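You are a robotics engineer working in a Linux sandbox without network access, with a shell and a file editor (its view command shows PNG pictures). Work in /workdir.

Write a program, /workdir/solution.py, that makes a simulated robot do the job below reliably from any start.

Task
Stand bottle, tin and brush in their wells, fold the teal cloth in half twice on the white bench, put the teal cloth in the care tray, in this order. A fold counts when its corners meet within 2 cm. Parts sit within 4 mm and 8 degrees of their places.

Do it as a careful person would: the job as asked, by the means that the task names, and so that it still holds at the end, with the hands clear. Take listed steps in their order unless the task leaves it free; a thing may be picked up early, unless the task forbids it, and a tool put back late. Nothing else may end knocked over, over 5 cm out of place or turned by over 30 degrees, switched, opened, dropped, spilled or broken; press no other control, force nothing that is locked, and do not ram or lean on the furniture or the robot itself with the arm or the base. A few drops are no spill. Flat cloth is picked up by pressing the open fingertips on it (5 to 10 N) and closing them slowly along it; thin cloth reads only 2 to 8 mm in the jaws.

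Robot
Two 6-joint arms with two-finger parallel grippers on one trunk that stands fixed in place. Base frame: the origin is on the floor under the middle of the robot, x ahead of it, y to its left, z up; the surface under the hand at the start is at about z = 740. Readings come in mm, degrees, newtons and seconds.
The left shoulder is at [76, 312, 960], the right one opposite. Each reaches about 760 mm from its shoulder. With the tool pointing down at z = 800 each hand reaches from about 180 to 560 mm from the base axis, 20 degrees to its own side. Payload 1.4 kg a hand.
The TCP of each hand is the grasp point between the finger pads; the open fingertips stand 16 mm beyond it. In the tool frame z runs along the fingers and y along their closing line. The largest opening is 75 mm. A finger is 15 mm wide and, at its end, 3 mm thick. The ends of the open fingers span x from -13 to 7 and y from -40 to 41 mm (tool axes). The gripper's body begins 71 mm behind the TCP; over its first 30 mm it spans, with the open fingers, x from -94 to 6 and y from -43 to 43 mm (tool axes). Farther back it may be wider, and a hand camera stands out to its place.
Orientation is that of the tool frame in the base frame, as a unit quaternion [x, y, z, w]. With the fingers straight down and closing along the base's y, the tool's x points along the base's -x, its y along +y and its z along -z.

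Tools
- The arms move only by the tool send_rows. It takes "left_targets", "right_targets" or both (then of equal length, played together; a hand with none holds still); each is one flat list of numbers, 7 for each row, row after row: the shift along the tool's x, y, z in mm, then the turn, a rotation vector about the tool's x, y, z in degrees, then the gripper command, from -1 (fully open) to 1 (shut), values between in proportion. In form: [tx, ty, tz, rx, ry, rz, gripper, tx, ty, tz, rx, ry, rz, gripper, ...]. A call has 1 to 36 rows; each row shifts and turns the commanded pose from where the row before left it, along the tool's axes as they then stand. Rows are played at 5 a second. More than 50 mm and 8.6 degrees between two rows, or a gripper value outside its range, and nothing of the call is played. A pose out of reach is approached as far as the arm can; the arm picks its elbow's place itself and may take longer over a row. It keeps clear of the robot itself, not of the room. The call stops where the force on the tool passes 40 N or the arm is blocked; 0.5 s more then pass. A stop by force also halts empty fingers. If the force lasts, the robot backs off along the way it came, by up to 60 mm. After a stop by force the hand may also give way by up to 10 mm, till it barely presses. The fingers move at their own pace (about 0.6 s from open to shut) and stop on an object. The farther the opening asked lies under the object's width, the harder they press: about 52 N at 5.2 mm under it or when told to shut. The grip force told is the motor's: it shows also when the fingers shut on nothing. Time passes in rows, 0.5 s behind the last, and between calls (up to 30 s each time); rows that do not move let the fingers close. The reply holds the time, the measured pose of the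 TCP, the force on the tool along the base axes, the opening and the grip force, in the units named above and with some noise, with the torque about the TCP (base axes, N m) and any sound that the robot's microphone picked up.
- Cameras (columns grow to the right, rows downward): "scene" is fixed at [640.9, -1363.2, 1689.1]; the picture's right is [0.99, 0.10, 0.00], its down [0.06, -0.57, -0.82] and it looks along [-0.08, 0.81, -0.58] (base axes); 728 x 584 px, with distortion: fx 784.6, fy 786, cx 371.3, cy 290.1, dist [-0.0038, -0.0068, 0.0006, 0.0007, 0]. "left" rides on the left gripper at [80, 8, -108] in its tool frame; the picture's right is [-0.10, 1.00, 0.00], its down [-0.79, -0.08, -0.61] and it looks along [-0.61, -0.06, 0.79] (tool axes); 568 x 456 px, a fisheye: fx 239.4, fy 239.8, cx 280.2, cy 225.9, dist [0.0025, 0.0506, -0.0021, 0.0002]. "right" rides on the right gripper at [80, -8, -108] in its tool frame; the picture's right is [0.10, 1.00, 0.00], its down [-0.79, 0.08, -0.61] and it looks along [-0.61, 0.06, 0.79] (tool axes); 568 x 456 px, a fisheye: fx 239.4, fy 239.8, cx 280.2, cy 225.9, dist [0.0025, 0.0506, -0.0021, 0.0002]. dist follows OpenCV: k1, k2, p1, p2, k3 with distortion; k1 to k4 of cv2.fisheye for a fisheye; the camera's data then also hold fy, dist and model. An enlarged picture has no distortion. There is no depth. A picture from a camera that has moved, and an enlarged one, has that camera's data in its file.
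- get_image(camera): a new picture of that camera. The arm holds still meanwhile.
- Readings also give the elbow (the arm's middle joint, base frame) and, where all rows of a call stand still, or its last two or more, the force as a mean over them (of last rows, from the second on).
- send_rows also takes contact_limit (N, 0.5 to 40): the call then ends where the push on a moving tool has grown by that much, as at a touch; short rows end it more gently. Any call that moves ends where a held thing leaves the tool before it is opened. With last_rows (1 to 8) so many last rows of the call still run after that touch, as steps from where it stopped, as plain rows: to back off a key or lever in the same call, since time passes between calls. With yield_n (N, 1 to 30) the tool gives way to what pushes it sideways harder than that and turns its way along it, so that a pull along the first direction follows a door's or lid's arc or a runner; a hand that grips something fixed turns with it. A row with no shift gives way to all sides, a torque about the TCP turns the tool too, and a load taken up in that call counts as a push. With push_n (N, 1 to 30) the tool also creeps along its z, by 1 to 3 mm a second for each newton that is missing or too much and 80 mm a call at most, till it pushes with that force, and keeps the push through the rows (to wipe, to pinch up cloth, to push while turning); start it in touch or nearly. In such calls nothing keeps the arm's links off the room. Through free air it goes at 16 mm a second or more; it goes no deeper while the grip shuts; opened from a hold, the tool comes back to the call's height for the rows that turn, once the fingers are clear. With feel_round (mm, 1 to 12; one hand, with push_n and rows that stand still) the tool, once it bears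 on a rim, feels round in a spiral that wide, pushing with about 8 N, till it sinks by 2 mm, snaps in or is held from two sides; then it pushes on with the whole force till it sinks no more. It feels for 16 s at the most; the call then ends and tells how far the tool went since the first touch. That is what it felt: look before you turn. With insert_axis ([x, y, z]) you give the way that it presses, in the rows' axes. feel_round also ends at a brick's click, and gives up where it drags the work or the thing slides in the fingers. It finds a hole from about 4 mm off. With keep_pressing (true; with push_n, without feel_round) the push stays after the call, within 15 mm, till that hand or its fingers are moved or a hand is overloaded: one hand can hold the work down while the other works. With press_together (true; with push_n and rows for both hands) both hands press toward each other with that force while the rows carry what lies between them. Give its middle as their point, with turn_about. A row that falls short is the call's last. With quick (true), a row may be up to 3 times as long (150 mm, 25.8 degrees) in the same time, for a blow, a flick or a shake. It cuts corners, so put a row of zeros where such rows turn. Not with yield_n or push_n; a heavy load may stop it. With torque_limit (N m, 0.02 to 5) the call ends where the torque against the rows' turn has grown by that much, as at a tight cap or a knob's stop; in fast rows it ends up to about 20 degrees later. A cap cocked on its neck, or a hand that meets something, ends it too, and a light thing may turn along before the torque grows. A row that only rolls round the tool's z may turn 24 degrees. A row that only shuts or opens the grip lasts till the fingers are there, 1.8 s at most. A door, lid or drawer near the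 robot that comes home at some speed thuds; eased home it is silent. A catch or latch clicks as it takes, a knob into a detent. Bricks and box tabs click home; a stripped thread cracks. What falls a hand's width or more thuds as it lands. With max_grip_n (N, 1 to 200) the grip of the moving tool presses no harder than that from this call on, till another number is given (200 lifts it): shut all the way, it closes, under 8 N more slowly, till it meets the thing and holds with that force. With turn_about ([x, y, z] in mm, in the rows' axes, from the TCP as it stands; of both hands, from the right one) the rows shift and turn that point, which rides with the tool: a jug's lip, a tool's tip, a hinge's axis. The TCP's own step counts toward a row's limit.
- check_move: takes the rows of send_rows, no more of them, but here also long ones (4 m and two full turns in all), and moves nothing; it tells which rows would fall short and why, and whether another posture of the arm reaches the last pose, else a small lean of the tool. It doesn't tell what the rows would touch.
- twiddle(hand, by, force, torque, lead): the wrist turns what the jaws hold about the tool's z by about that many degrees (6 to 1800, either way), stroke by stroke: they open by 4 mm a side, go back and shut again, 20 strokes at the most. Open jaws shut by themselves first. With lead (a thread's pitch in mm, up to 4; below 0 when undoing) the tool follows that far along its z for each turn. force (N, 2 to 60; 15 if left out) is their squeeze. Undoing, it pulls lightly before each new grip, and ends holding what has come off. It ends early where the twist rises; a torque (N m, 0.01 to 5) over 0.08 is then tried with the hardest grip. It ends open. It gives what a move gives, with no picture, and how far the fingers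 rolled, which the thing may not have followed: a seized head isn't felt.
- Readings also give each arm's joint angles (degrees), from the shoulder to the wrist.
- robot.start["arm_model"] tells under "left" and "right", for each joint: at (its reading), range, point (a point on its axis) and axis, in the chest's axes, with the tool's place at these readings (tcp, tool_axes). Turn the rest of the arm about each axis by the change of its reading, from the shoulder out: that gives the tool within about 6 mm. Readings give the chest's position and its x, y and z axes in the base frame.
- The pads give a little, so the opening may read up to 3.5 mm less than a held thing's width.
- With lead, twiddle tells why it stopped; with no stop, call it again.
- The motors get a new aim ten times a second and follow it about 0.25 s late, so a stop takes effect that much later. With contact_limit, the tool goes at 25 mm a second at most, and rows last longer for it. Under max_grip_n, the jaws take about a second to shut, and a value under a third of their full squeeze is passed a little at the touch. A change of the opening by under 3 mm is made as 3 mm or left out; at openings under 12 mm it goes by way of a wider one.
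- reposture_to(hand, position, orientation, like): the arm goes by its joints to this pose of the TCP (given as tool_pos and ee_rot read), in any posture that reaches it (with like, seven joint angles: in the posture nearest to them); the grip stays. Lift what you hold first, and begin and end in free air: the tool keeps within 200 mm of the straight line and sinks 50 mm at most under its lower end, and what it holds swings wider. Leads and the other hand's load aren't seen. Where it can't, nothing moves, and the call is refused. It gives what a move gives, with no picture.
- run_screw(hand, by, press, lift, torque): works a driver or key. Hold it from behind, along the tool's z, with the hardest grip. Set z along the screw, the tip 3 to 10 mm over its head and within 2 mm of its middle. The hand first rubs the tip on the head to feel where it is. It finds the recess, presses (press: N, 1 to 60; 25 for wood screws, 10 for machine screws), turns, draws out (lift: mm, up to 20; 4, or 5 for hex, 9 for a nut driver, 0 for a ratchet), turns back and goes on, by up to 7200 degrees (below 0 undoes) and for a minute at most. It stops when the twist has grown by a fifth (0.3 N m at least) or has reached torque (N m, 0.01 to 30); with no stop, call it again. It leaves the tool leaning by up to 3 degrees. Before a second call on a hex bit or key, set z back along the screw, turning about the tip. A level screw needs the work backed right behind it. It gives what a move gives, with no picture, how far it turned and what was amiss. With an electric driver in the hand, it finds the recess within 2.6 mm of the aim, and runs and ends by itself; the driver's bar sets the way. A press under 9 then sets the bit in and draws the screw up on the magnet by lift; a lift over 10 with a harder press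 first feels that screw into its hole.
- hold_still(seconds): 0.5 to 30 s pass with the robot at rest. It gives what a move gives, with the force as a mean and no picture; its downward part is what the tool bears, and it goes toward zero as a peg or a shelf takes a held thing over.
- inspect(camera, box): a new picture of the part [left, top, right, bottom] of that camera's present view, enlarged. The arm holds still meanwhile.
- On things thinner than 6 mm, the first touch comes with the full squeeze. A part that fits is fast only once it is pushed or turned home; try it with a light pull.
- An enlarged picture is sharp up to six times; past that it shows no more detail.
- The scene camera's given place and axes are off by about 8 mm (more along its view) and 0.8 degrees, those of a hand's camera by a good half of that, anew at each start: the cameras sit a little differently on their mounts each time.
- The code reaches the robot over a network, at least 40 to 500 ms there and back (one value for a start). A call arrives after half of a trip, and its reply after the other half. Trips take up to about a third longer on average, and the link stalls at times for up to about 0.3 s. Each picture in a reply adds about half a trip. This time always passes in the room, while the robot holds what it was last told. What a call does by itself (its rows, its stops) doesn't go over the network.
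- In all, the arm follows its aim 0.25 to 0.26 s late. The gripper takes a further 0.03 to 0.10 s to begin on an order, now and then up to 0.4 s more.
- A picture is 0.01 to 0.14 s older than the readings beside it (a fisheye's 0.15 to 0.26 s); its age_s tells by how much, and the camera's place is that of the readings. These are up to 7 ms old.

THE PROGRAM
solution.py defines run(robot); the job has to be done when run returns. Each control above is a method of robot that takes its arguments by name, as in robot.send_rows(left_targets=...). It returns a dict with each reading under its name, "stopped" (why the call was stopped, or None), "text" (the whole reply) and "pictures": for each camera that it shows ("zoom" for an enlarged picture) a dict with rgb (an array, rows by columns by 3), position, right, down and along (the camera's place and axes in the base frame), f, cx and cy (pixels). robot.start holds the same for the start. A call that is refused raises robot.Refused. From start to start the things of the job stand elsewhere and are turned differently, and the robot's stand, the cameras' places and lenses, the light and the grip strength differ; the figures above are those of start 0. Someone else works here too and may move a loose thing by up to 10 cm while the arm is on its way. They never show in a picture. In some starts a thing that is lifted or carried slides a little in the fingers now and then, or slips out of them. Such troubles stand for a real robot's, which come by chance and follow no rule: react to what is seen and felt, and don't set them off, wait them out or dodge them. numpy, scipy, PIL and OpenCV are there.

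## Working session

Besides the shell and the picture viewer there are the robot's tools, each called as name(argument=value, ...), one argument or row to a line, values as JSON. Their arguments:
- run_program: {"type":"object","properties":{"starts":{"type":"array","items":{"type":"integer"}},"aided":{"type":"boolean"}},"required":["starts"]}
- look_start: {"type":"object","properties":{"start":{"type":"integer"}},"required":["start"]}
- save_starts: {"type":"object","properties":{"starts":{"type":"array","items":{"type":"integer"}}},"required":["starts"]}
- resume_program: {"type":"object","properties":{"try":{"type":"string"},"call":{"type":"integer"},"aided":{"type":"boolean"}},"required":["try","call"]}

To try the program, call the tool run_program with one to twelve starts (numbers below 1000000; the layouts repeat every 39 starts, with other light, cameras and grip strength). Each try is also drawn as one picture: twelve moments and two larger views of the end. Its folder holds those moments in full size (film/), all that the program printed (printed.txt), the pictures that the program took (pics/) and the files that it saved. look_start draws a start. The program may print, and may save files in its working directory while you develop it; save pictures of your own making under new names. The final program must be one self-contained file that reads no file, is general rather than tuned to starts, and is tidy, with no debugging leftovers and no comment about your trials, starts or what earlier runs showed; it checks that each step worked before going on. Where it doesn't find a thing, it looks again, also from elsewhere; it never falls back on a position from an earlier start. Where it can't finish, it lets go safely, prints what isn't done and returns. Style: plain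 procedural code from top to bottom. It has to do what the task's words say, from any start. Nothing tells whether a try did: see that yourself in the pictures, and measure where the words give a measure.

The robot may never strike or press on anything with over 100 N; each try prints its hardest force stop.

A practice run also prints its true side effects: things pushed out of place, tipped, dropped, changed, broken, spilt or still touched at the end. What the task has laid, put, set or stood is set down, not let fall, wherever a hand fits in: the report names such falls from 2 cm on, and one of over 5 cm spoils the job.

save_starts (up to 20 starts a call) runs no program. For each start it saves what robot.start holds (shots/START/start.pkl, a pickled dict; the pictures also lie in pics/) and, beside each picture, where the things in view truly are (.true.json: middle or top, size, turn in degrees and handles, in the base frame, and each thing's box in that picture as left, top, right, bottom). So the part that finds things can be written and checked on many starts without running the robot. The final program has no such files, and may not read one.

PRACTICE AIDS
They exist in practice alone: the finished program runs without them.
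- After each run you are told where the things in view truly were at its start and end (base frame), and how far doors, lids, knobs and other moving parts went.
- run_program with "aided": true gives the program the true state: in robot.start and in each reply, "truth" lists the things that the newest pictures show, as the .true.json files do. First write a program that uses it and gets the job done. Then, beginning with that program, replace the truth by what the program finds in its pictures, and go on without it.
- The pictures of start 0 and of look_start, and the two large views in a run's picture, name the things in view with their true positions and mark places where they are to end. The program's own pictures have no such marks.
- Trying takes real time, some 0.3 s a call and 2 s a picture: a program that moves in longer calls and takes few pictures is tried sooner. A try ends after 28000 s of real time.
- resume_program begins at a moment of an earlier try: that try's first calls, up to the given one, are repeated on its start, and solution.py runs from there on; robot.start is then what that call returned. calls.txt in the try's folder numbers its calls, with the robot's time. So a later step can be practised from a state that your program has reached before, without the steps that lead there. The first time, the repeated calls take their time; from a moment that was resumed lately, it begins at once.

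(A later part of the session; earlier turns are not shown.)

```bash
cd /workdir; ls; ls src dev runs; cat src/a_kin.py src/b_move.py
```

```text
dev
pics
runs
shots
solution.py
src
start0
dev:
a1.py
a2.py
a3.py
a4.py
a5.py
e1.py
e2.py
e3.py
e4.py
last.png
last.sh
lib.py
m1.png
m2.png
mk.sh
mont.py
p_kin.py
p_move0.py
poses.pkl
poses2.pkl
summ.py
t1.py
t_kin.py
vis0.py

runs:
003_start0
004_start8
005_start8
006_start8
007_start21
008_start10
008_start21
008_start3

src:
a_kin.py
b_move.py
c_see.py
d_survey.py
y_dev.py
"""Stows bottle, tin and brush in their wells, folds the cloth twice and lays it in the tray.

Lengths are in mm and angles in degrees. A pose is a pair (place, axes). Poses are planned where they
truly are; a model of each arm's errors, fitted from its camera's pictures, turns them into readings.
"""
import cv2
import numpy as np
from scipy.ndimage import gaussian_filter1d
from scipy.optimize import least_squares
from scipy.spatial import cKDTree
from scipy.spatial.transform import Rotation as Rot

SIDES = ('left', 'right')
SIGN = {'left': 1.0, 'right': -1.0}
UP = np.array([0.0, 0.0, 1.0])
BENCH = 740.0
S = {}


# ---------------------------------------------------------------- geometry and arms

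def rotv(v):
    return cv2.Rodrigues(np.radians(np.asarray(v, float)))[0]


def vec_of(R):
    return Rot.from_matrix(R).as_rotvec(degrees=True)


def norm(v):
    return np.linalg.norm(v, axis=-1)


def unit(v):
    return np.asarray(v, float) / np.maximum(norm(v), 1e-9)[..., None]


def wrap(a, period=360.0):
    return (a + period / 2) % period - period / 2


def heading(v):
    return np.degrees(np.arctan2(v[1], v[0]))


def along(a):
    return np.array([np.cos(np.radians(a)), np.sin(np.radians(a)), 0.0])


def at(p, z):
    return np.array([p[0], p[1], z], float)


def tool(yaw, pitch=0.0, roll=0.0):
    """Axes of a hand that points down with its back toward yaw, its tips swung that way by pitch and leftward by roll."""
    return rotv([0, 0, yaw]) @ rotv([roll, 0, 0]) @ rotv([0, -pitch, 0]) @ np.diag([-1.0, 1.0, -1.0])


def arm_base(side):
    return np.array([60.0, 300.0 * SIGN[side], 960.0])


def joints_for(side, p, R):
    """Joint angles that put the TCP at p with axes R, and their least distance from a limit."""
    z = R[:, 2]
    w = p - 166.4 * z - 44.0 * R[:, 0] - arm_base(side)
    psi = heading(w)
    out, across = along(psi), along(psi + 90)
    pitch = np.arctan2(z @ out, -z[2])
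    swing = np.degrees(np.arcsin(np.clip(z @ across, -1, 1)))
    r = w @ out - 74.05 * np.sin(pitch) - 20.0
    h = w[2] + 74.05 * np.cos(pitch)
    c = (r * r + h * h - 264.0 ** 2 - 252.2 ** 2) / (2 * 264.0 * 252.2)
    bend = np.arccos(np.clip(c, -1, 1))
    lean = np.degrees(np.arctan2(r, h) - np.arctan2(252.2 * np.sin(bend), 264.0 + 252.2 * np.cos(bend)))
    elbow = np.degrees(bend) + 13.77
    wrist = 180 - np.degrees(pitch) - lean - elbow
    x0 = -(out * np.cos(pitch) + UP * np.sin(pitch))
    spin = np.degrees(np.arctan2(-x0 @ R[:, 1], x0 @ R[:, 0]))
    s = SIGN[side]
    stretch = np.degrees(bend) - 12 - 100 * max(c - 1, 0)
    room = min(118 - lean, lean + 88, 175 - elbow, stretch, 88 - abs(wrist), 88 - abs(swing), 118 - abs(spin), 130 - abs(psi))
    return np.array([-s * psi, lean, elbow, wrist, 90 + s * swing, -s * spin]), room


def links(side, q):
    """Places of shoulder, elbow, wrist and the hand's pivot at these joint angles."""
    out = along(-SIGN[side] * q[0])
    a = np.radians([q[1], q[1] + q[2] - 13.77, q[1] + q[2] + q[3]])
    steps = np.array([264.0, 252.2, 74.05])[:, None] * (np.sin(a)[:, None] * out + np.cos(a)[:, None] * UP)
    return arm_base(side) + 20 * out + np.vstack([np.zeros(3), np.cumsum(steps, 0)])


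def pose_for(side, q):
    s = SIGN[side]
    R = tool(-s * q[0], 180 - q[1] - q[2] - q[3]) @ rotv([-s * (q[4] - 90), 0, 0]) @ rotv([0, 0, -s * q[5]])
    return links(side, q)[3] + 166.4 * R[:, 2] + 44.0 * R[:, 0], R


# The errors of an arm: shift of its base (3), offsets of its joints (6), sag of its wrist (1),
# shift and turn of its camera on the mount (6). ERROR_SPREAD is what to expect of each.
ERROR_SPREAD = np.array([15, 8, 5, 1, 0.8, 0.8, 3, 2, 2.5, 0.5, 4, 4, 4, 0.4, 0.4, 0.4])


def joint_errors(q, errors):
    d = errors[3:9].copy()
    d[3] += (0.4 + errors[9]) * np.sin(np.radians(q[1] + q[2] + q[3]))
    return d


def true_pose(side, pose, errors=None):
    """Where the hand is when it reads this pose."""
    errors = S['errors'][side] if errors is None else errors
    q = joints_for(side, *pose)[0]
    p0, R0 = pose_for(side, q)
    p1, R1 = pose_for(side, q + joint_errors(q, errors))
    return pose[0] + p1 - p0 + errors[:3], R1 @ R0.T @ pose[1]


def reading_for(side, pose):
    """What the hand reads when it is at this pose."""
    errors = S['errors'][side]
    p = pose[0] - errors[:3]
    q = joints_for(side, p, pose[1])[0]
    p0, R0 = pose_for(side, q)
    p1, R1 = pose_for(side, q - joint_errors(q, errors))
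    return p + p1 - p0, R1 @ R0.T @ pose[1]


def room_at(side, pose):
    """How far the joints stay from their limits at this pose; below zero it is out of reach."""
    return min(joints_for(side, pose[0] - S['errors'][side][:3], pose[1])[1] + 3, joints_for(side, *reading_for(side, pose))[1])


def leaned(side, pose, room=4.0, most=60):
    """The pose with the fingertips swung away from the arm's base by no more than its reach asks."""
    across = along(heading(pose[0] - arm_base(side)) + 90)
    for lean in range(0, most + 1, 2):
        R = rotv(-across * lean) @ pose[1]
        if room_at(side, (pose[0], R)) >= room:
            break
    return pose[0], R


# ---------------------------------------------------------------- moving

def note(reply):
    if 'left_tool_pos' in reply:
        S['last'] = reply
    return reply


def reading(side):
    r = S['last']
    return np.array(r[side + '_tool_pos'], float), Rot.from_quat(r[side + '_ee_rot']).as_matrix()


def where(side):
    return true_pose(side, reading(side))


def width(side):
    return S['last'][side + '_gripper_width']


def force(side):
    return np.array(S['last'][side + '_contact_force'], float)


def grip_for(opening):
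    return float(np.clip(1 - opening / 37.5, -1, 1))


def begin(robot):
    S.clear()
    note(robot.start)
    S['errors'] = {s: np.zeros(16) for s in SIDES}
    S['sightings'] = {s: [] for s in SIDES}
    S['tips'] = {s: [] for s in SIDES}
    S['aim'] = {s: reading(s) for s in SIDES}
    S['grip'] = {s: grip_for(width(s)) if S['last'][s + '_grasp_force'] < 3 else 1.0 for s in SIDES}


def play(robot, paths, **options):
    """Plays rows (reading's place, axes, grip) on one hand or both. Gives why they ended early, or None."""
    n = max(len(rows) for rows in paths.values())
    paths = {s: rows + rows[-1:] * (n - len(rows)) for s, rows in paths.items()}
    for first in range(0, n, 36):
        targets = {}
        for s, rows in paths.items():
            p, R = S['aim'][s]
            flat = []
            for p1, R1, g in rows[first:first + 36]:
                flat += [*(R.T @ (p1 - p)), *vec_of(R.T @ R1), g]
                p, R = p1, R1
            targets[s + '_targets'] = [round(float(x), 4) for x in flat]
            S['aim'][s], S['grip'][s] = (p, R), g
        why = note(robot.send_rows(**targets, **options))['stopped']
        log_play(paths, options)  #DEV
        if not why and 'push_n' not in options and any(norm(reading(s)[0] - S['aim'][s][0]) > 30 for s in paths):
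            why = 'fell short'
        if why or 'push_n' in options:
            take_up(paths)
        if why:
            return why
    return None


def take_up(sides, share=1.0):
    """Draws what the hands are believed to be told toward what they read."""
    for s in sides:
        (p, R), (p1, R1) = S['aim'][s], reading(s)
        S['aim'][s] = p + share * (p1 - p), R @ rotv(share * vec_of(R.T @ R1))


def row_count(a, b, step, turn):
    return max(norm(b[0] - a[0]) / step, norm(vec_of(a[1].T @ b[1])) / turn)


def straight(a, b, n):
    v = vec_of(a[1].T @ b[1])
    return [(a[0] + (b[0] - a[0]) * k / n, a[1] @ rotv(v * k / n)) for k in range(1, n + 1)]


def by_joints(side, a, b, step, turn):
    qa, qb = joints_for(side, *a)[0], joints_for(side, *b)[0]
    fine = [pose_for(side, qa + (qb - qa) * k / 30) for k in range(31)]
    n = max(1, int(np.ceil(30 * max(row_count(u, v, step, turn) for u, v in zip(fine, fine[1:])))))
    return [pose_for(side, qa + (qb - qa) * k / n) for k in range(1, n + 1)]


def move(robot, goals, step=25.0, turn=7.0, **options):
    """Takes the hands on straight lines through their poses, in step with each other."""
    goals = {s: [reading_for(s, pose) for pose in (g if isinstance(g, list) else [g])] for s, g in goals.items()}
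    here = {s: S['aim'][s] for s in goals}
    paths = {s: [] for s in goals}
    for k in range(max(len(g) for g in goals.values())):
        there = {s: g[min(k, len(g) - 1)] for s, g in goals.items()}
        n = max(1, int(np.ceil(max(row_count(here[s], there[s], step, turn) for s in goals))))
        for s in goals:
            paths[s] += [(*pose, S['grip'][s]) for pose in straight(here[s], there[s], n)]
        here = there
    return play(robot, paths, **options)


def travel(robot, goals, step=40.0, turn=8.0):
    """Takes the hands through free air by their joints, never much below the lower end of a leg."""
    paths = {}
    for s, g in goals.items():
        here, paths[s] = S['aim'][s], []
        for pose in g if isinstance(g, list) else [g]:
            there = reading_for(s, pose)
            floor = min(here[0][2], there[0][2])
            for p, R in by_joints(s, here, there, 0.9 * step, turn)[:-1]:
                for z in np.arange(floor, p[2], -5.0):
                    if joints_for(s, at(p, z), R)[1] > 0:
                        p = at(p, z)
                        break
                paths[s].append((p, R))
            paths[s].append(there)
            here = there
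        rows, here = [], S['aim'][s]
        for pose in paths[s]:
            rows += straight(here, pose, max(1, int(np.ceil(row_count(here, pose, 49.0, 8.5)))))
            here = pose
        paths[s] = [(*pose, S['grip'][s]) for pose in rows]
    why = play(robot, paths)
    take_up(goals, 0.3)
    return why


def nudge(robot, shifts, step=10.0, **options):
    """Shifts the hands by so much from what they were last told."""
    n = max(1, int(np.ceil(max(norm(d) for d in shifts.values()) / step)))
    paths = {s: [(S['aim'][s][0] + d * k / n, S['aim'][s][1], S['grip'][s]) for k in range(1, n + 1)] for s, d in shifts.items()}
    return play(robot, paths, **options)


def settle(robot, goals, within=0.8, tries=4):
    """Corrects the hands till they have truly got to their poses."""
    for _ in range(tries):
        paths = {}
        for s, pose in goals.items():
            (p, R), (p1, R1), (p0, R0) = reading_for(s, pose), reading(s), S['aim'][s]
            if norm(p - p1) > within or norm(vec_of(R @ R1.T)) > within:
                there = p0 + 0.9 * (p - p1), rotv(0.7 * vec_of(R @ R1.T)) @ R0
                n = max(1, int(np.ceil(row_count((p0, R0), there, 10.0, 4.0))))
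                paths[s] = [(*x, S['grip'][s]) for x in straight((p0, R0), there, n)]
        if not paths or play(robot, paths):
            break


def set_grip(robot, sides, opening, rows=1, **options):
    g = grip_for(opening)
    paths = {s: [(*S['aim'][s], S['grip'][s] + (g - S['grip'][s]) * k / rows) for k in range(1, rows + 1)] for s in sides}
    return play(robot, paths, **options)


def wait(robot, sides, rows=1, **options):
    return play(robot, {s: [(*S['aim'][s], S['grip'][s])] * rows for s in sides}, **options)
```

```bash
cd /workdir; cat src/c_see.py src/d_survey.py
```

```text
# ---------------------------------------------------------------- cameras and edges

def axes_of(cam):
    return np.array([cam['right'], cam['down'], cam['along']])


def placed(cam, position, axes):
    return {**cam, 'position': position, 'right': axes[0], 'down': axes[1], 'along': axes[2]}


def moved(cam, x):
    """The camera shifted by x[:3] and turned by x[3:6]."""
    return placed(cam, cam['position'] + x[:3], axes_of(cam) @ rotv(x[3:6]).T)


def project(cam, points):
    d = (np.asarray(points, float) - cam['position']) @ axes_of(cam).T
    if cam.get('model') == 'fisheye':
        rho = np.maximum(norm(d[..., :2]), 1e-9)
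        t = np.arctan2(rho, d[..., 2])
        xy = d[..., :2] * (t * np.polyval([*cam['dist'][::-1], 1], t * t) / rho)[..., None]
    else:
        xy = d[..., :2] / np.maximum(d[..., 2:], 1.0)
        if cam.get('dist') is not None:
            k1, k2, p1, p2, k3 = cam['dist']
            x, y = np.clip(xy[..., 0], -1, 1), np.clip(xy[..., 1], -1, 1)
            r2 = x * x + y * y
            g = r2 * (k1 + r2 * (k2 + r2 * k3))
            xy = xy + np.stack([x * g + 2 * p1 * x * y + p2 * (r2 + 2 * x * x), y * g + p1 * (r2 + 2 * y * y) + 2 * p2 * x * y], -1)
    return xy * [cam['f'], cam.get('fy', cam['f'])] + [cam['cx'], cam['cy']]


def rays(cam, uv):
    xy = (np.asarray(uv, float) - [cam['cx'], cam['cy']]) / [cam['f'], cam.get('fy', cam['f'])]
    if cam.get('model') == 'fisheye':
        rho = np.maximum(norm(xy), 1e-9)
        t = rho
        for _ in range(12):
            t = (t + rho / np.polyval([*cam['dist'][::-1], 1], t * t)) / 2
        d = np.concatenate([xy * (np.sin(t) / rho)[..., None], np.cos(t)[..., None]], -1)
    else:
        if cam.get('dist') is not None:
            xy = cv2.undistortPoints(xy.reshape(-1, 1, 2), np.eye(3), np.asarray(cam['dist'], float)).reshape(xy.shape)
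        d = np.concatenate([xy, np.ones_like(xy[..., :1])], -1)
    return unit(d @ axes_of(cam))


def on_level(cam, uv, z):
    d = rays(cam, uv)
    return cam['position'] + d * ((z - cam['position'][2]) / np.minimum(d[..., 2:], -0.02))


def in_view(cam, uv, margin=4):
    h, w = cam['rgb'].shape[:2]
    ok = (uv[..., 0] > margin) & (uv[..., 0] < w - 1 - margin) & (uv[..., 1] > margin) & (uv[..., 1] < h - 1 - margin)
    return ok & (norm(uv - [cam['cx'], cam['cy']]) < 272) if cam.get('model') == 'fisheye' else ok


def sample(image, uv):
    uv = np.asarray(uv, np.float32)
    flat = uv.ndim == 2
    uv = uv[:, None] if flat else uv
    out = cv2.remap(image, uv[..., 0].copy(), uv[..., 1].copy(), cv2.INTER_LINEAR)
    return out[:, 0] if flat else out


def level_grid(centre, half, res):
    """Points on the level of centre; columns run along x and rows along y."""
    gx, gy = np.meshgrid(np.arange(-half[0], half[0] + res / 2, res), np.arange(-half[1], half[1] + res / 2, res))
    return np.stack([gx, gy, 0 * gx], -1) + centre


def colours(cam, blur=0.8):
    """The picture with the white of the bench scaled to one."""
    key = 'colours%g' % blur
    if key not in cam:
        rgb = cv2.GaussianBlur(cam['rgb'].astype(np.float32), (0, 0), blur)
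        some = rgb[::4, ::4].reshape(-1, 3)
        pale = some[some.min(1) > 0.68 * some.max(1)]
        pale = pale if len(pale) > 50 else some
        light = pale.sum(1)
        white = np.median(pale[(light >= np.percentile(light, 85)) & (light <= np.percentile(light, 98))], 0)
        cam[key] = rgb / np.maximum(white, 1).astype(np.float32)
    return cam[key]


def tealness(c):
    r, g, b = c[..., 0], c[..., 1], c[..., 2]
    return np.minimum(g - r, 2 * (g - b) + 0.4 * g) / (g + 0.1)


def edge_search(cam, image, points, tangents, inward, reach, sigma=1.0):
    """Looks across a model's edges for the steepest rise of image inward. Gives pixels, their normals and the rises."""
    uv = project(cam, points)
    t = unit(project(cam, points + tangents) - uv)
    n = np.stack([-t[:, 1], t[:, 0]], -1)
    n *= np.where(np.sum((project(cam, points + inward) - uv) * n, 1) < 0, -1, 1)[:, None]
    steps = np.arange(-reach - 3, reach + 3.1, 0.5)
    rise = 2 * gaussian_filter1d(sample(image, uv[:, None] + steps[None, :, None] * n[:, None]), 2 * sigma, axis=1, order=1)
    k, i = np.argmax(rise[:, 6:-6], 1) + 6, np.arange(len(uv))
    a, b, c = rise[i, k - 1], rise[i, k], rise[i, k + 1]
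    hits = uv + (steps[k] + 0.25 * np.clip((a - c) / np.minimum(a - 2 * b + c, -1e-9), -1, 1))[:, None] * n
    return hits, n, b * (in_view(cam, hits) & (b >= a) & (b >= c))


def rounded_box(hx, hy, r, step):
    """Points round a level rectangle with round corners, and their inward normals."""
    points, inward = [], []
    for k, (sx, sy) in enumerate([(1, 1), (-1, 1), (-1, -1), (1, -1)]):
        centre = np.array([sx * (hx - r), sy * (hy - r), 0.0])
        for a in np.linspace(0, 90, max(2, int(1.6 * r / step)), endpoint=False):
            points.append(centre + r * along(90 * k + a))
            inward.append(-along(90 * k + a))
        for s in np.arange(0, 2 * ((hy if k % 2 else hx) - r), step):
            points.append(centre + r * along(90 * k + 90) + s * along(90 * k + 180))
            inward.append(-along(90 * k + 90))
    return np.array(points), np.array(inward)


def as_mounted(side, cam, pose, errors):
    """The hand's camera where it truly is, from where it is told to be with the hand reading pose."""
    p, R = true_pose(side, pose, errors)
    turn = R @ pose[1].T
    return placed(cam, p + turn @ (cam['position'] - pose[0]) + R @ errors[10:13], axes_of(cam) @ (rotv(R @ errors[13:16]) @ turn).T)


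def picture(robot, name, box=None):
    """A new picture of a camera, or of a part of its view, with the camera where it truly is."""
    if box is None:
        told = note(robot.get_image(camera=name))['pictures'][name]
    else:
        told = note(robot.inspect(camera=name, box=box))['pictures']['zoom']
    told = {k: np.asarray(v, float) if k in ('position', 'right', 'down', 'along') else v for k, v in told.items()}
    if name == 'scene':
        cam = moved(told, S.get('scene_error', np.zeros(6)))
    else:
        cam = as_mounted(name, told, reading(name), S['errors'][name])
        cam.update(side=name, reading=reading(name), hand=where(name), opening=width(name))
    cam['told'] = {k: v for k, v in told.items() if k != 'rgb'}
    if box is None:
        S[name + '_view'] = cam
    log_picture(name, cam)  #DEV
    return cam


def close_up(robot, name, points):
    """An enlarged picture that takes in these points."""
    cam = S[name + '_view']
    if name != 'scene':
        cam = as_mounted(name, cam['told'], cam['reading'], S['errors'][name])
        p, R = true_pose(name, S[name + '_view']['reading'])
        points = (np.asarray(points) - where(name)[0]) @ where(name)[1] @ R.T + p
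    h, w = S[name + '_view']['rgb'].shape[:2]
    uv = project(cam, points)
    low = np.clip(uv.min(0) - 4, 0, [w - 41, h - 41])
    high = np.clip(uv.max(0) + 4, low + 40, [w - 1, h - 1])
    return picture(robot, name, [int(low[0]), int(low[1]), int(high[0]), int(high[1])])


def around(centre, half, height=0.0):
    return np.array([[sx * half, sy * half, z] for sx in (-1, 1) for sy in (-1, 1) for z in (0, height)]) + centre


# ---------------------------------------------------------------- the cloth and the tray in pictures

CLOTH_SIDE = 343.0
CLOTH_LEVEL = BENCH + 1.5
TRAY_HALF = (145.0, 111.0)
TRAY_FLOOR = BENCH + 4.0
# For each well: its middle along and across the tray, its rim's height over the bench, its outer half sizes and corner radius.
WELLS = {'bottle': (110.0, 81.5, 24.0, 25.0, 25.0, 25.0),
         'tin': (110.0, 23.5, 17.0, 29.0, 29.0, 29.0),
         'brush': (110.0, -58.0, 18.0, 19.4, 44.4, 2.5)}


def in_tray(tray, points):
    """Points given along, across and over the tray (x, y, yaw), in the base frame."""
    return np.asarray(points, float) @ rotv([0, 0, tray[2]]).T + at(tray, BENCH)


def tray_edges():
    """Points on the tray's top edge and on the wells' rims, their inward normals, and which belong to rims."""
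    points, inward = rounded_box(*TRAY_HALF, 12.0, 5.0)
    parts = [(points + 23.0 * UP, inward, np.zeros(len(points), bool))]
    for x, y, z, hx, hy, r in WELLS.values():
        points, inward = rounded_box(hx, hy, r, 3.0)
        parts.append((points + [x, y, z], inward, np.ones(len(points), bool)))
    return [np.concatenate(column) for column in zip(*parts)]


def tray_hits(cam, tray, reach, rims=True):
    """The tray's edges as found in a picture: model points, pixels and normals."""
    local, inward, rim = tray_edges()
    points, inward = in_tray(tray, local), inward @ rotv([0, 0, tray[2]]).T
    tangents = np.cross(inward, UP)
    light = colours(cam).mean(2)
    hits, n, rise = edge_search(cam, -light, points, tangents, inward, reach)
    ok = ~rim & (rise > 0.04) & (np.sum(unit(cam['position'] - points) * inward, 1) > 0.1)
    ok &= (sample(light, hits - 3 * n) > 0.5) & (sample(light, hits + 3 * n) < 0.7)
    if rims:
        rim_hits, rim_n, rise = edge_search(cam, light, points, tangents, inward, reach)
        hits[rim], n[rim] = rim_hits[rim], rim_n[rim]
        ok |= rim & (rise > 0.012) & (sample(light, rim_hits + 3 * rim_n) < 0.8)
    ok &= ~behind_hand(cam, hits)
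    return local[ok], hits[ok], n[ok], rim[ok]


def spot_tray(cam):
    """The tray as the grey rectangle with bench all round it: x, y and yaw, or None."""
    res = 4.0
    grid = level_grid(np.array([520.0, 0.0, BENCH + 14]), (480, 760), res)
    c = sample(colours(cam), project(cam, grid))
    light, teal = c.mean(2), tealness(c) > 0.2
    grey = (light > 0.08) & (light < 0.62) & (np.ptp(c, axis=2) < 0.45 * c.max(2)) & ~teal
    bench = (light > 0.62) | teal
    patch = level_grid(np.zeros(3), (220, 220), res)
    best = (0.0, None)
    for yaw in range(-90, 90, 5):
        d = np.max(np.abs(patch @ rotv([0, 0, yaw]))[..., :2] - TRAY_HALF, axis=2)
        inside, ring = (d < -4).astype(np.float32), ((d > 6) & (d < 34)).astype(np.float32)
        score = cv2.filter2D(grey.astype(np.float32), -1, inside / inside.sum(), borderType=cv2.BORDER_CONSTANT)
        score *= cv2.filter2D(bench.astype(np.float32), -1, ring / ring.sum(), borderType=cv2.BORDER_CONSTANT)
        k = np.unravel_index(np.argmax(score), score.shape)
        if score[k] > best[0]:
            best = score[k], np.array([*grid[k][:2], yaw])
    return best[1] if best[0] > 0.5 else None


def fit_tray(cam, tray, reaches):
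    """The tray's place fitted to its edges, and how many points on the wells' rims agree with it."""
    start, agree = np.array(tray, float), 0
    for reach in reaches:
        local, hits, n, rim = tray_hits(cam, tray, reach, rims=reach < 6)
        if len(local) < 20:
            return tray, 0
        fit = least_squares(lambda x: np.r_[np.sum((project(cam, in_tray(x, local)) - hits) * n, 1), (x - start) / 20],
                            tray, loss='cauchy', f_scale=max(0.7, reach / 5))
        tray, agree = fit.x, int(np.sum(rim & (np.abs(fit.fun[:-3]) < 1.5)))
    return tray, agree


def cloth_mask(cam):
    """The largest teal patch of a picture."""
    mask = cv2.morphologyEx((tealness(colours(cam)) > 0.22).astype(np.uint8), cv2.MORPH_OPEN, np.ones((3, 3)))
    count, labels, stats, _ = cv2.connectedComponentsWithStats(mask)
    return labels == 1 + np.argmax(stats[1:, cv2.CC_STAT_AREA]) if count > 1 else mask > 0


def cloth_rim(cam, step=2.0):
    """Evenly spaced points counterclockwise round the cloth as seen, and which of them lie against bare bench."""
    contours = cv2.findContours(cloth_mask(cam).astype(np.uint8), cv2.RETR_EXTERNAL, cv2.CHAIN_APPROX_NONE)[0]
    if not contours or max(len(c) for c in contours) < 60:
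        return np.zeros((0, 3)), np.zeros(0, bool)
    uv = gaussian_filter1d(max(contours, key=len)[:, 0].astype(float), 1.2, axis=0, mode='wrap')
    points = on_level(cam, uv, CLOTH_LEVEL)
    if cv2.contourArea(points[:, :2].astype(np.float32), True) < 0:
        points = points[::-1]
    run = np.r_[0, np.cumsum(norm(np.diff(points, axis=0)))]
    marks = np.linspace(0, run[-1], int(np.clip(run[-1] / step, 20, 3000)), endpoint=False)
    points = np.stack([np.interp(marks, run, points[:, i]) for i in range(3)], -1)
    hits, n, ok = cloth_hits(cam, points, rim_tangents(points), 3)
    return np.where(ok[:, None], on_level(cam, hits, CLOTH_LEVEL), points), ok


def rim_tangents(points):
    return unit(np.roll(points, -2, 0) - np.roll(points, 2, 0))


def cloth_hits(cam, points, tangents, reach):
    c = colours(cam)
    hits, n, rise = edge_search(cam, -c[..., 0], points, tangents, np.cross(UP, tangents), reach)
    inner, outer = sample(c, hits + 4 * n), sample(c, hits - 4 * n)
    return hits, n, (rise > 0.03) & (tealness(inner) > 0.2) & (tealness(outer) < 0.12) & (outer[:, 0] > 0.42)


def rim_corner(points, ok, toward):
    """The cloth's corner that stands out most in this direction, and whether both its edges are in plain view."""
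    k = int(np.argmax(points @ toward))
    lines, seen = [], True
    for sense in (-1, 1):
        span = (k + sense * np.arange(2, 11)) % len(points)
        mid = points[span, :2].mean(0)
        normal = np.linalg.svd(points[span, :2] - mid)[2][1]
        lines.append([*normal, normal @ mid])
        seen &= bool(ok[span].mean() > 0.6)
    lines = np.array(lines)
    if abs(np.linalg.det(lines[:, :2])) > 0.5:
        corner = at(np.linalg.solve(lines[:, :2], lines[:, 2]), CLOTH_LEVEL)
        if norm(corner - points[k]) < 6:
            return corner, seen
    return points[k], False


def rim_corners(points, ok):
    """The four corners (near left, near right, far right, far left) and which of them are in plain view."""
    yaw = wrap(cv2.minAreaRect(points[:, :2].astype(np.float32))[2], 90)
    found = [rim_corner(points, ok, along(yaw + a)) for a in (135, -135, -45, 45)]
    return np.array([f[0] for f in found]), np.array([f[1] for f in found])


def side_lengths(corners):
    return norm(corners - np.roll(corners, -1, 0))


def hides(side, pose, points):
    """How far the arm keeps off the scene camera's lines of sight to these points."""
    eye = S['scene_view']['position']
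    joints = np.vstack([links(side, joints_for(side, *pose)[0]), pose[0]])
    body = np.concatenate([np.linspace(a, b, 6) for a, b in zip(joints, joints[1:])]) - eye
    return norm(np.cross(body[:, None], unit(points - eye)[None])).min() - 60


def park_pose(side, points):
    """A pose high over the near edge of the bench at which the arm hides the least of these points."""
    poses = [(at(arm_base(side) + r * along(-SIGN[side] * a), 1000.0), tool(-SIGN[side] * a))
             for r in (190, 260) for a in ((0, -25, 25) if side == 'left' else (0, -25, -50, -75, 25))]
    return max(poses, key=lambda pose: min(hides(side, pose, points), 30) + 0.01 * (pose[0][0] - abs(pose[0][1] - arm_base(side)[1])))


def park(robot, sides, points):
    return travel(robot, {s: park_pose(s, points) for s in sides})


def bench_points():
    return level_grid(np.array([480.0, 30.0, BENCH]), (240, 480), 60).reshape(-1, 3)


def survey(robot):
    """Finds the tray and the open cloth, and rights the scene camera by their sizes. Gives whether it did."""
    cam = picture(robot, 'scene')
    tray = spot_tray(cam)
    rim, ok = cloth_rim(cam)
    if tray is None or len(rim) < 300:
        return False
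    cloth_cam = close_up(robot, 'scene', np.r_[rim + [15, 15, 0], rim - [15, 15, 0]])
    tray_cam = close_up(robot, 'scene', around(at(tray, BENCH), 170, 24))
    corners, seen = rim_corners(*cloth_rim(cloth_cam))
    fits = [fit_tray(tray_cam, tray + [0, 0, turn], (24, 12, 8, 5, 3)) for turn in (0, 180)]
    tray, agree = max(fits, key=lambda f: f[1])
    if not seen.all() or np.abs(side_lengths(corners) - CLOTH_SIDE).max() > 25 or agree < 50:
        return False
    corner_pixels = project(cloth_cam, corners)
    x = np.r_[S.get('scene_error', np.zeros(6)), tray]
    for reach in (5, 3):
        local, hits, n, _ = tray_hits(moved({**tray_cam, **tray_cam['told']}, x), x[6:], reach)

        def misfit(x):
            lengths = side_lengths(on_level(moved(cloth_cam['told'], x), corner_pixels, CLOTH_LEVEL))
            edges = np.sum((project(moved(tray_cam['told'], x), in_tray(x[6:], local)) - hits) * n, 1)
            return np.r_[(lengths - CLOTH_SIDE) / 1.2, edges / 2, x[:3] / 6, x[3:6] / 0.5]
        x = least_squares(misfit, x, loss='soft_l1', f_scale=1.0).x
    S['scene_error'], S['tray'] = x[:6], x[6:]
    S['scene_view'] = moved({**cam, **cam['told']}, x)
    rim, ok = cloth_rim(moved({**cloth_cam, **cloth_cam['told']}, x))
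    S['corners'] = rim_corners(rim, ok)[0]
    ok &= cKDTree(S['corners']).query(rim)[0] > 7
    S['outline'] = rim[ok], rim_tangents(rim)[ok]
    return True


# ---------------------------------------------------------------- fitting the errors of the arms

FINGERTIPS = np.array([[5.5, -39.15, 16.0], [5.5, 40.35, 16.0]])


def finger_points(opening):
    """Corner points of each finger in the tool frame."""
    shape = np.array([[6, 0, 16], [6, 3.5, 16], [-9, 0, 16], [-9, 3.5, 16], [7, 0, 0], [7, 9, 0], [-20, 0, -2], [-20, 9, -2],
                      [7, 0, -58], [7, 27, -52], [-62, 0, -58], [-62, 27, -52]], float)
    return [(shape + [0, opening / 2, 0]) * [1, sense, 1] for sense in (-1, 1)]


def hand_mask(cam):
    """The part of a hand's picture that the hand itself may cover."""
    if 'hand_mask' not in cam:
        mask = np.zeros(cam['rgb'].shape[:2], np.uint8)
        p, R = cam['hand']
        body = np.array([[x, y, z] for x in (-94, 7) for y in (-46, 46) for z in (-58, -100)], float)
        for part in (*finger_points(cam['opening']), body):
            edges = (part[:, None, None] + (part[None, :, None] - part[:, None, None]) * np.linspace(0, 1, 6)[:, None]).reshape(-1, 3)
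            edges = edges[(edges @ R.T + p - cam['position']) @ cam['along'] > 10]
            cv2.fillConvexPoly(mask, cv2.convexHull(np.round(project(cam, edges @ R.T + p)).astype(np.int32)), 1)
        size = 2 * int(cam['f'] / 100) + 1
        cam['hand_mask'] = cv2.dilate(mask, np.ones((size, size)))
    return cam['hand_mask']


def behind_hand(cam, uv):
    return sample(hand_mask(cam), uv) > 0 if 'hand' in cam else np.zeros(len(uv), bool)


def spot_fingertip(cam, guess):
    """The pixel of the point of a dark finger that stands up into the picture near guess, or None."""
    uv = np.stack(np.meshgrid(np.arange(-30, 30, 0.25), np.arange(-34, 34, 0.25)), -1) + guess
    light = cv2.GaussianBlur(cam['rgb'].max(2).astype(np.float32), (0, 0), 0.6)
    patch = cv2.remap(light, uv[..., 0].astype(np.float32), uv[..., 1].astype(np.float32), cv2.INTER_CUBIC)
    dark, bright = np.percentile(patch[-30:], 8), np.median(patch[:100])
    labels = cv2.connectedComponents((patch < (dark + bright) / 2).astype(np.uint8))[1]
    if bright < 2.2 * dark or not labels[-1].any():
        return None
    finger = labels == np.bincount(labels[-1][labels[-1] > 0]).argmax()
    top = np.nonzero(finger.any(1))[0][0]
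    if not (8 < top < 225 and 18 < finger[top + 12].sum() < 34 and 42 < finger[top + 40].sum() < 60):
        return None
    return np.array([uv[top + 6][finger[top + 6], 0].mean(), uv[top, 0, 1]])


def sight(cam, rough):
    """The camera's pose from the cloth's outline and the tray in its picture, with its weight; None where they don't show."""
    points, tangents = S['outline']
    spread = np.array([25, 25, 15, 4, 4, 4.0])
    x = np.zeros(6)
    if rough:
        rim, ok = cloth_rim(cam, 8.0)
        if ok.sum() < 30:
            return None
        uv, tree = project(cam, rim[ok]), cKDTree(points)
        for scale in (25, 8, 3):
            x = least_squares(lambda x: np.r_[tree.query(on_level(moved(cam, x), uv, CLOTH_LEVEL))[0], x / spread],
                              x, loss='cauchy', f_scale=scale, x_scale=spread, diff_step=None, max_nfev=40).x
    for reach in (8, 4, 2):
        now = moved(cam, x)
        hits, n, ok = cloth_hits(now, points[::2], tangents[::2], reach)
        model, hits, n = points[::2][ok], hits[ok], n[ok]
        if reach < 8:
            now['hand_mask'] = hand_mask(cam)
            local, more, more_n, _ = tray_hits(now, S['tray'], reach, rims=False)
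            model, hits, n = np.r_[model, in_tray(S['tray'], local)], np.r_[hits, more], np.r_[n, more_n]
        if len(model) < 70:
            return None
        fit = least_squares(lambda x: np.r_[np.sum((project(moved(cam, x), model) - hits) * n, 1), x / spread],
                            x, loss='cauchy', f_scale=max(0.5, reach / 5))
        x = fit.x
    if np.median(np.abs(fit.fun[:-6])) > 0.45:
        return None
    doubt = np.linalg.inv(fit.jac.T @ fit.jac) * 1.5 + np.diag([0.9, 0.9, 0.9, 0.17, 0.17, 0.17]) ** 2
    seen = moved(cam, x)
    return seen['position'], axes_of(seen), np.linalg.inv(np.linalg.cholesky(doubt))


def learn(cam):
    """Adds what a hand's picture tells of that arm's errors and fits them anew. Gives the picture with the camera righted."""
    side = cam['side']
    if cam['opening'] > 74:
        p, R = cam['reading']
        for tip in FINGERTIPS:
            uv = spot_fingertip(cam, project(cam['told'], p + R @ tip))
            if uv is not None:
                S['tips'][side].append((tip, rays(cam['told'], uv) @ axes_of(cam['told']).T))
    seen = sight(cam, len(S['sightings'][side]) < 3) if 'outline' in S else None
    if seen:
        S['sightings'][side].append((cam['told'], cam['reading'], *seen))

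    def misfit(errors):
        out = [errors / ERROR_SPREAD]
        for told, pose, position, axes, weight in S['sightings'][side]:
            model = as_mounted(side, told, pose, errors)
            out.append(weight @ np.r_[position - model['position'], vec_of(axes.T @ axes_of(model))])
        mounted = as_mounted(side, cam['told'], cam['reading'], errors)
        p, R = true_pose(side, cam['reading'], errors)
        out += [(unit(axes_of(mounted) @ (p + R @ tip - mounted['position'])) - ray)[:2] / 0.004 for tip, ray in S['tips'][side][:12]]
        return np.concatenate(out)
    S['errors'][side] = least_squares(misfit, S['errors'][side], loss='soft_l1', f_scale=2.0, x_scale=ERROR_SPREAD, max_nfev=12).x
    righted = as_mounted(side, {**cam, **cam['told']}, cam['reading'], S['errors'][side])
    righted.pop('hand_mask', None)
    righted['hand'] = true_pose(side, cam['reading'])
    log_learn(cam, righted, seen)  #DEV
    return righted


def calibrate(robot, side):
    """Looks at the cloth from several postures of one arm. Gives whether enough of them told where the hand is."""
    middle, s = S['corners'].mean(0), SIGN[side]
    far = at(S['tray'], 0) + [40, 40, 0] if side == 'right' else middle + [20, 230, 0]
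    views = [(middle + [-110, 110 * s, 0], -25 * s, 0), (middle + [-70, -20 * s, 0], -10 * s, 30),
             (middle + [-130, 170 * s, 0], -95 * s, 0), (far, -50 * s, 15), (middle + [-120, 30 * s, 0], 45 * s, 0)]
    for place, yaw, pitch in views:
        travel(robot, {side: leaned(side, (at(place, BENCH + 175), tool(yaw, pitch)), 8)})
        wait(robot, [side])
        learn(picture(robot, side))
    return len(S['sightings'][side]) >= 3
```

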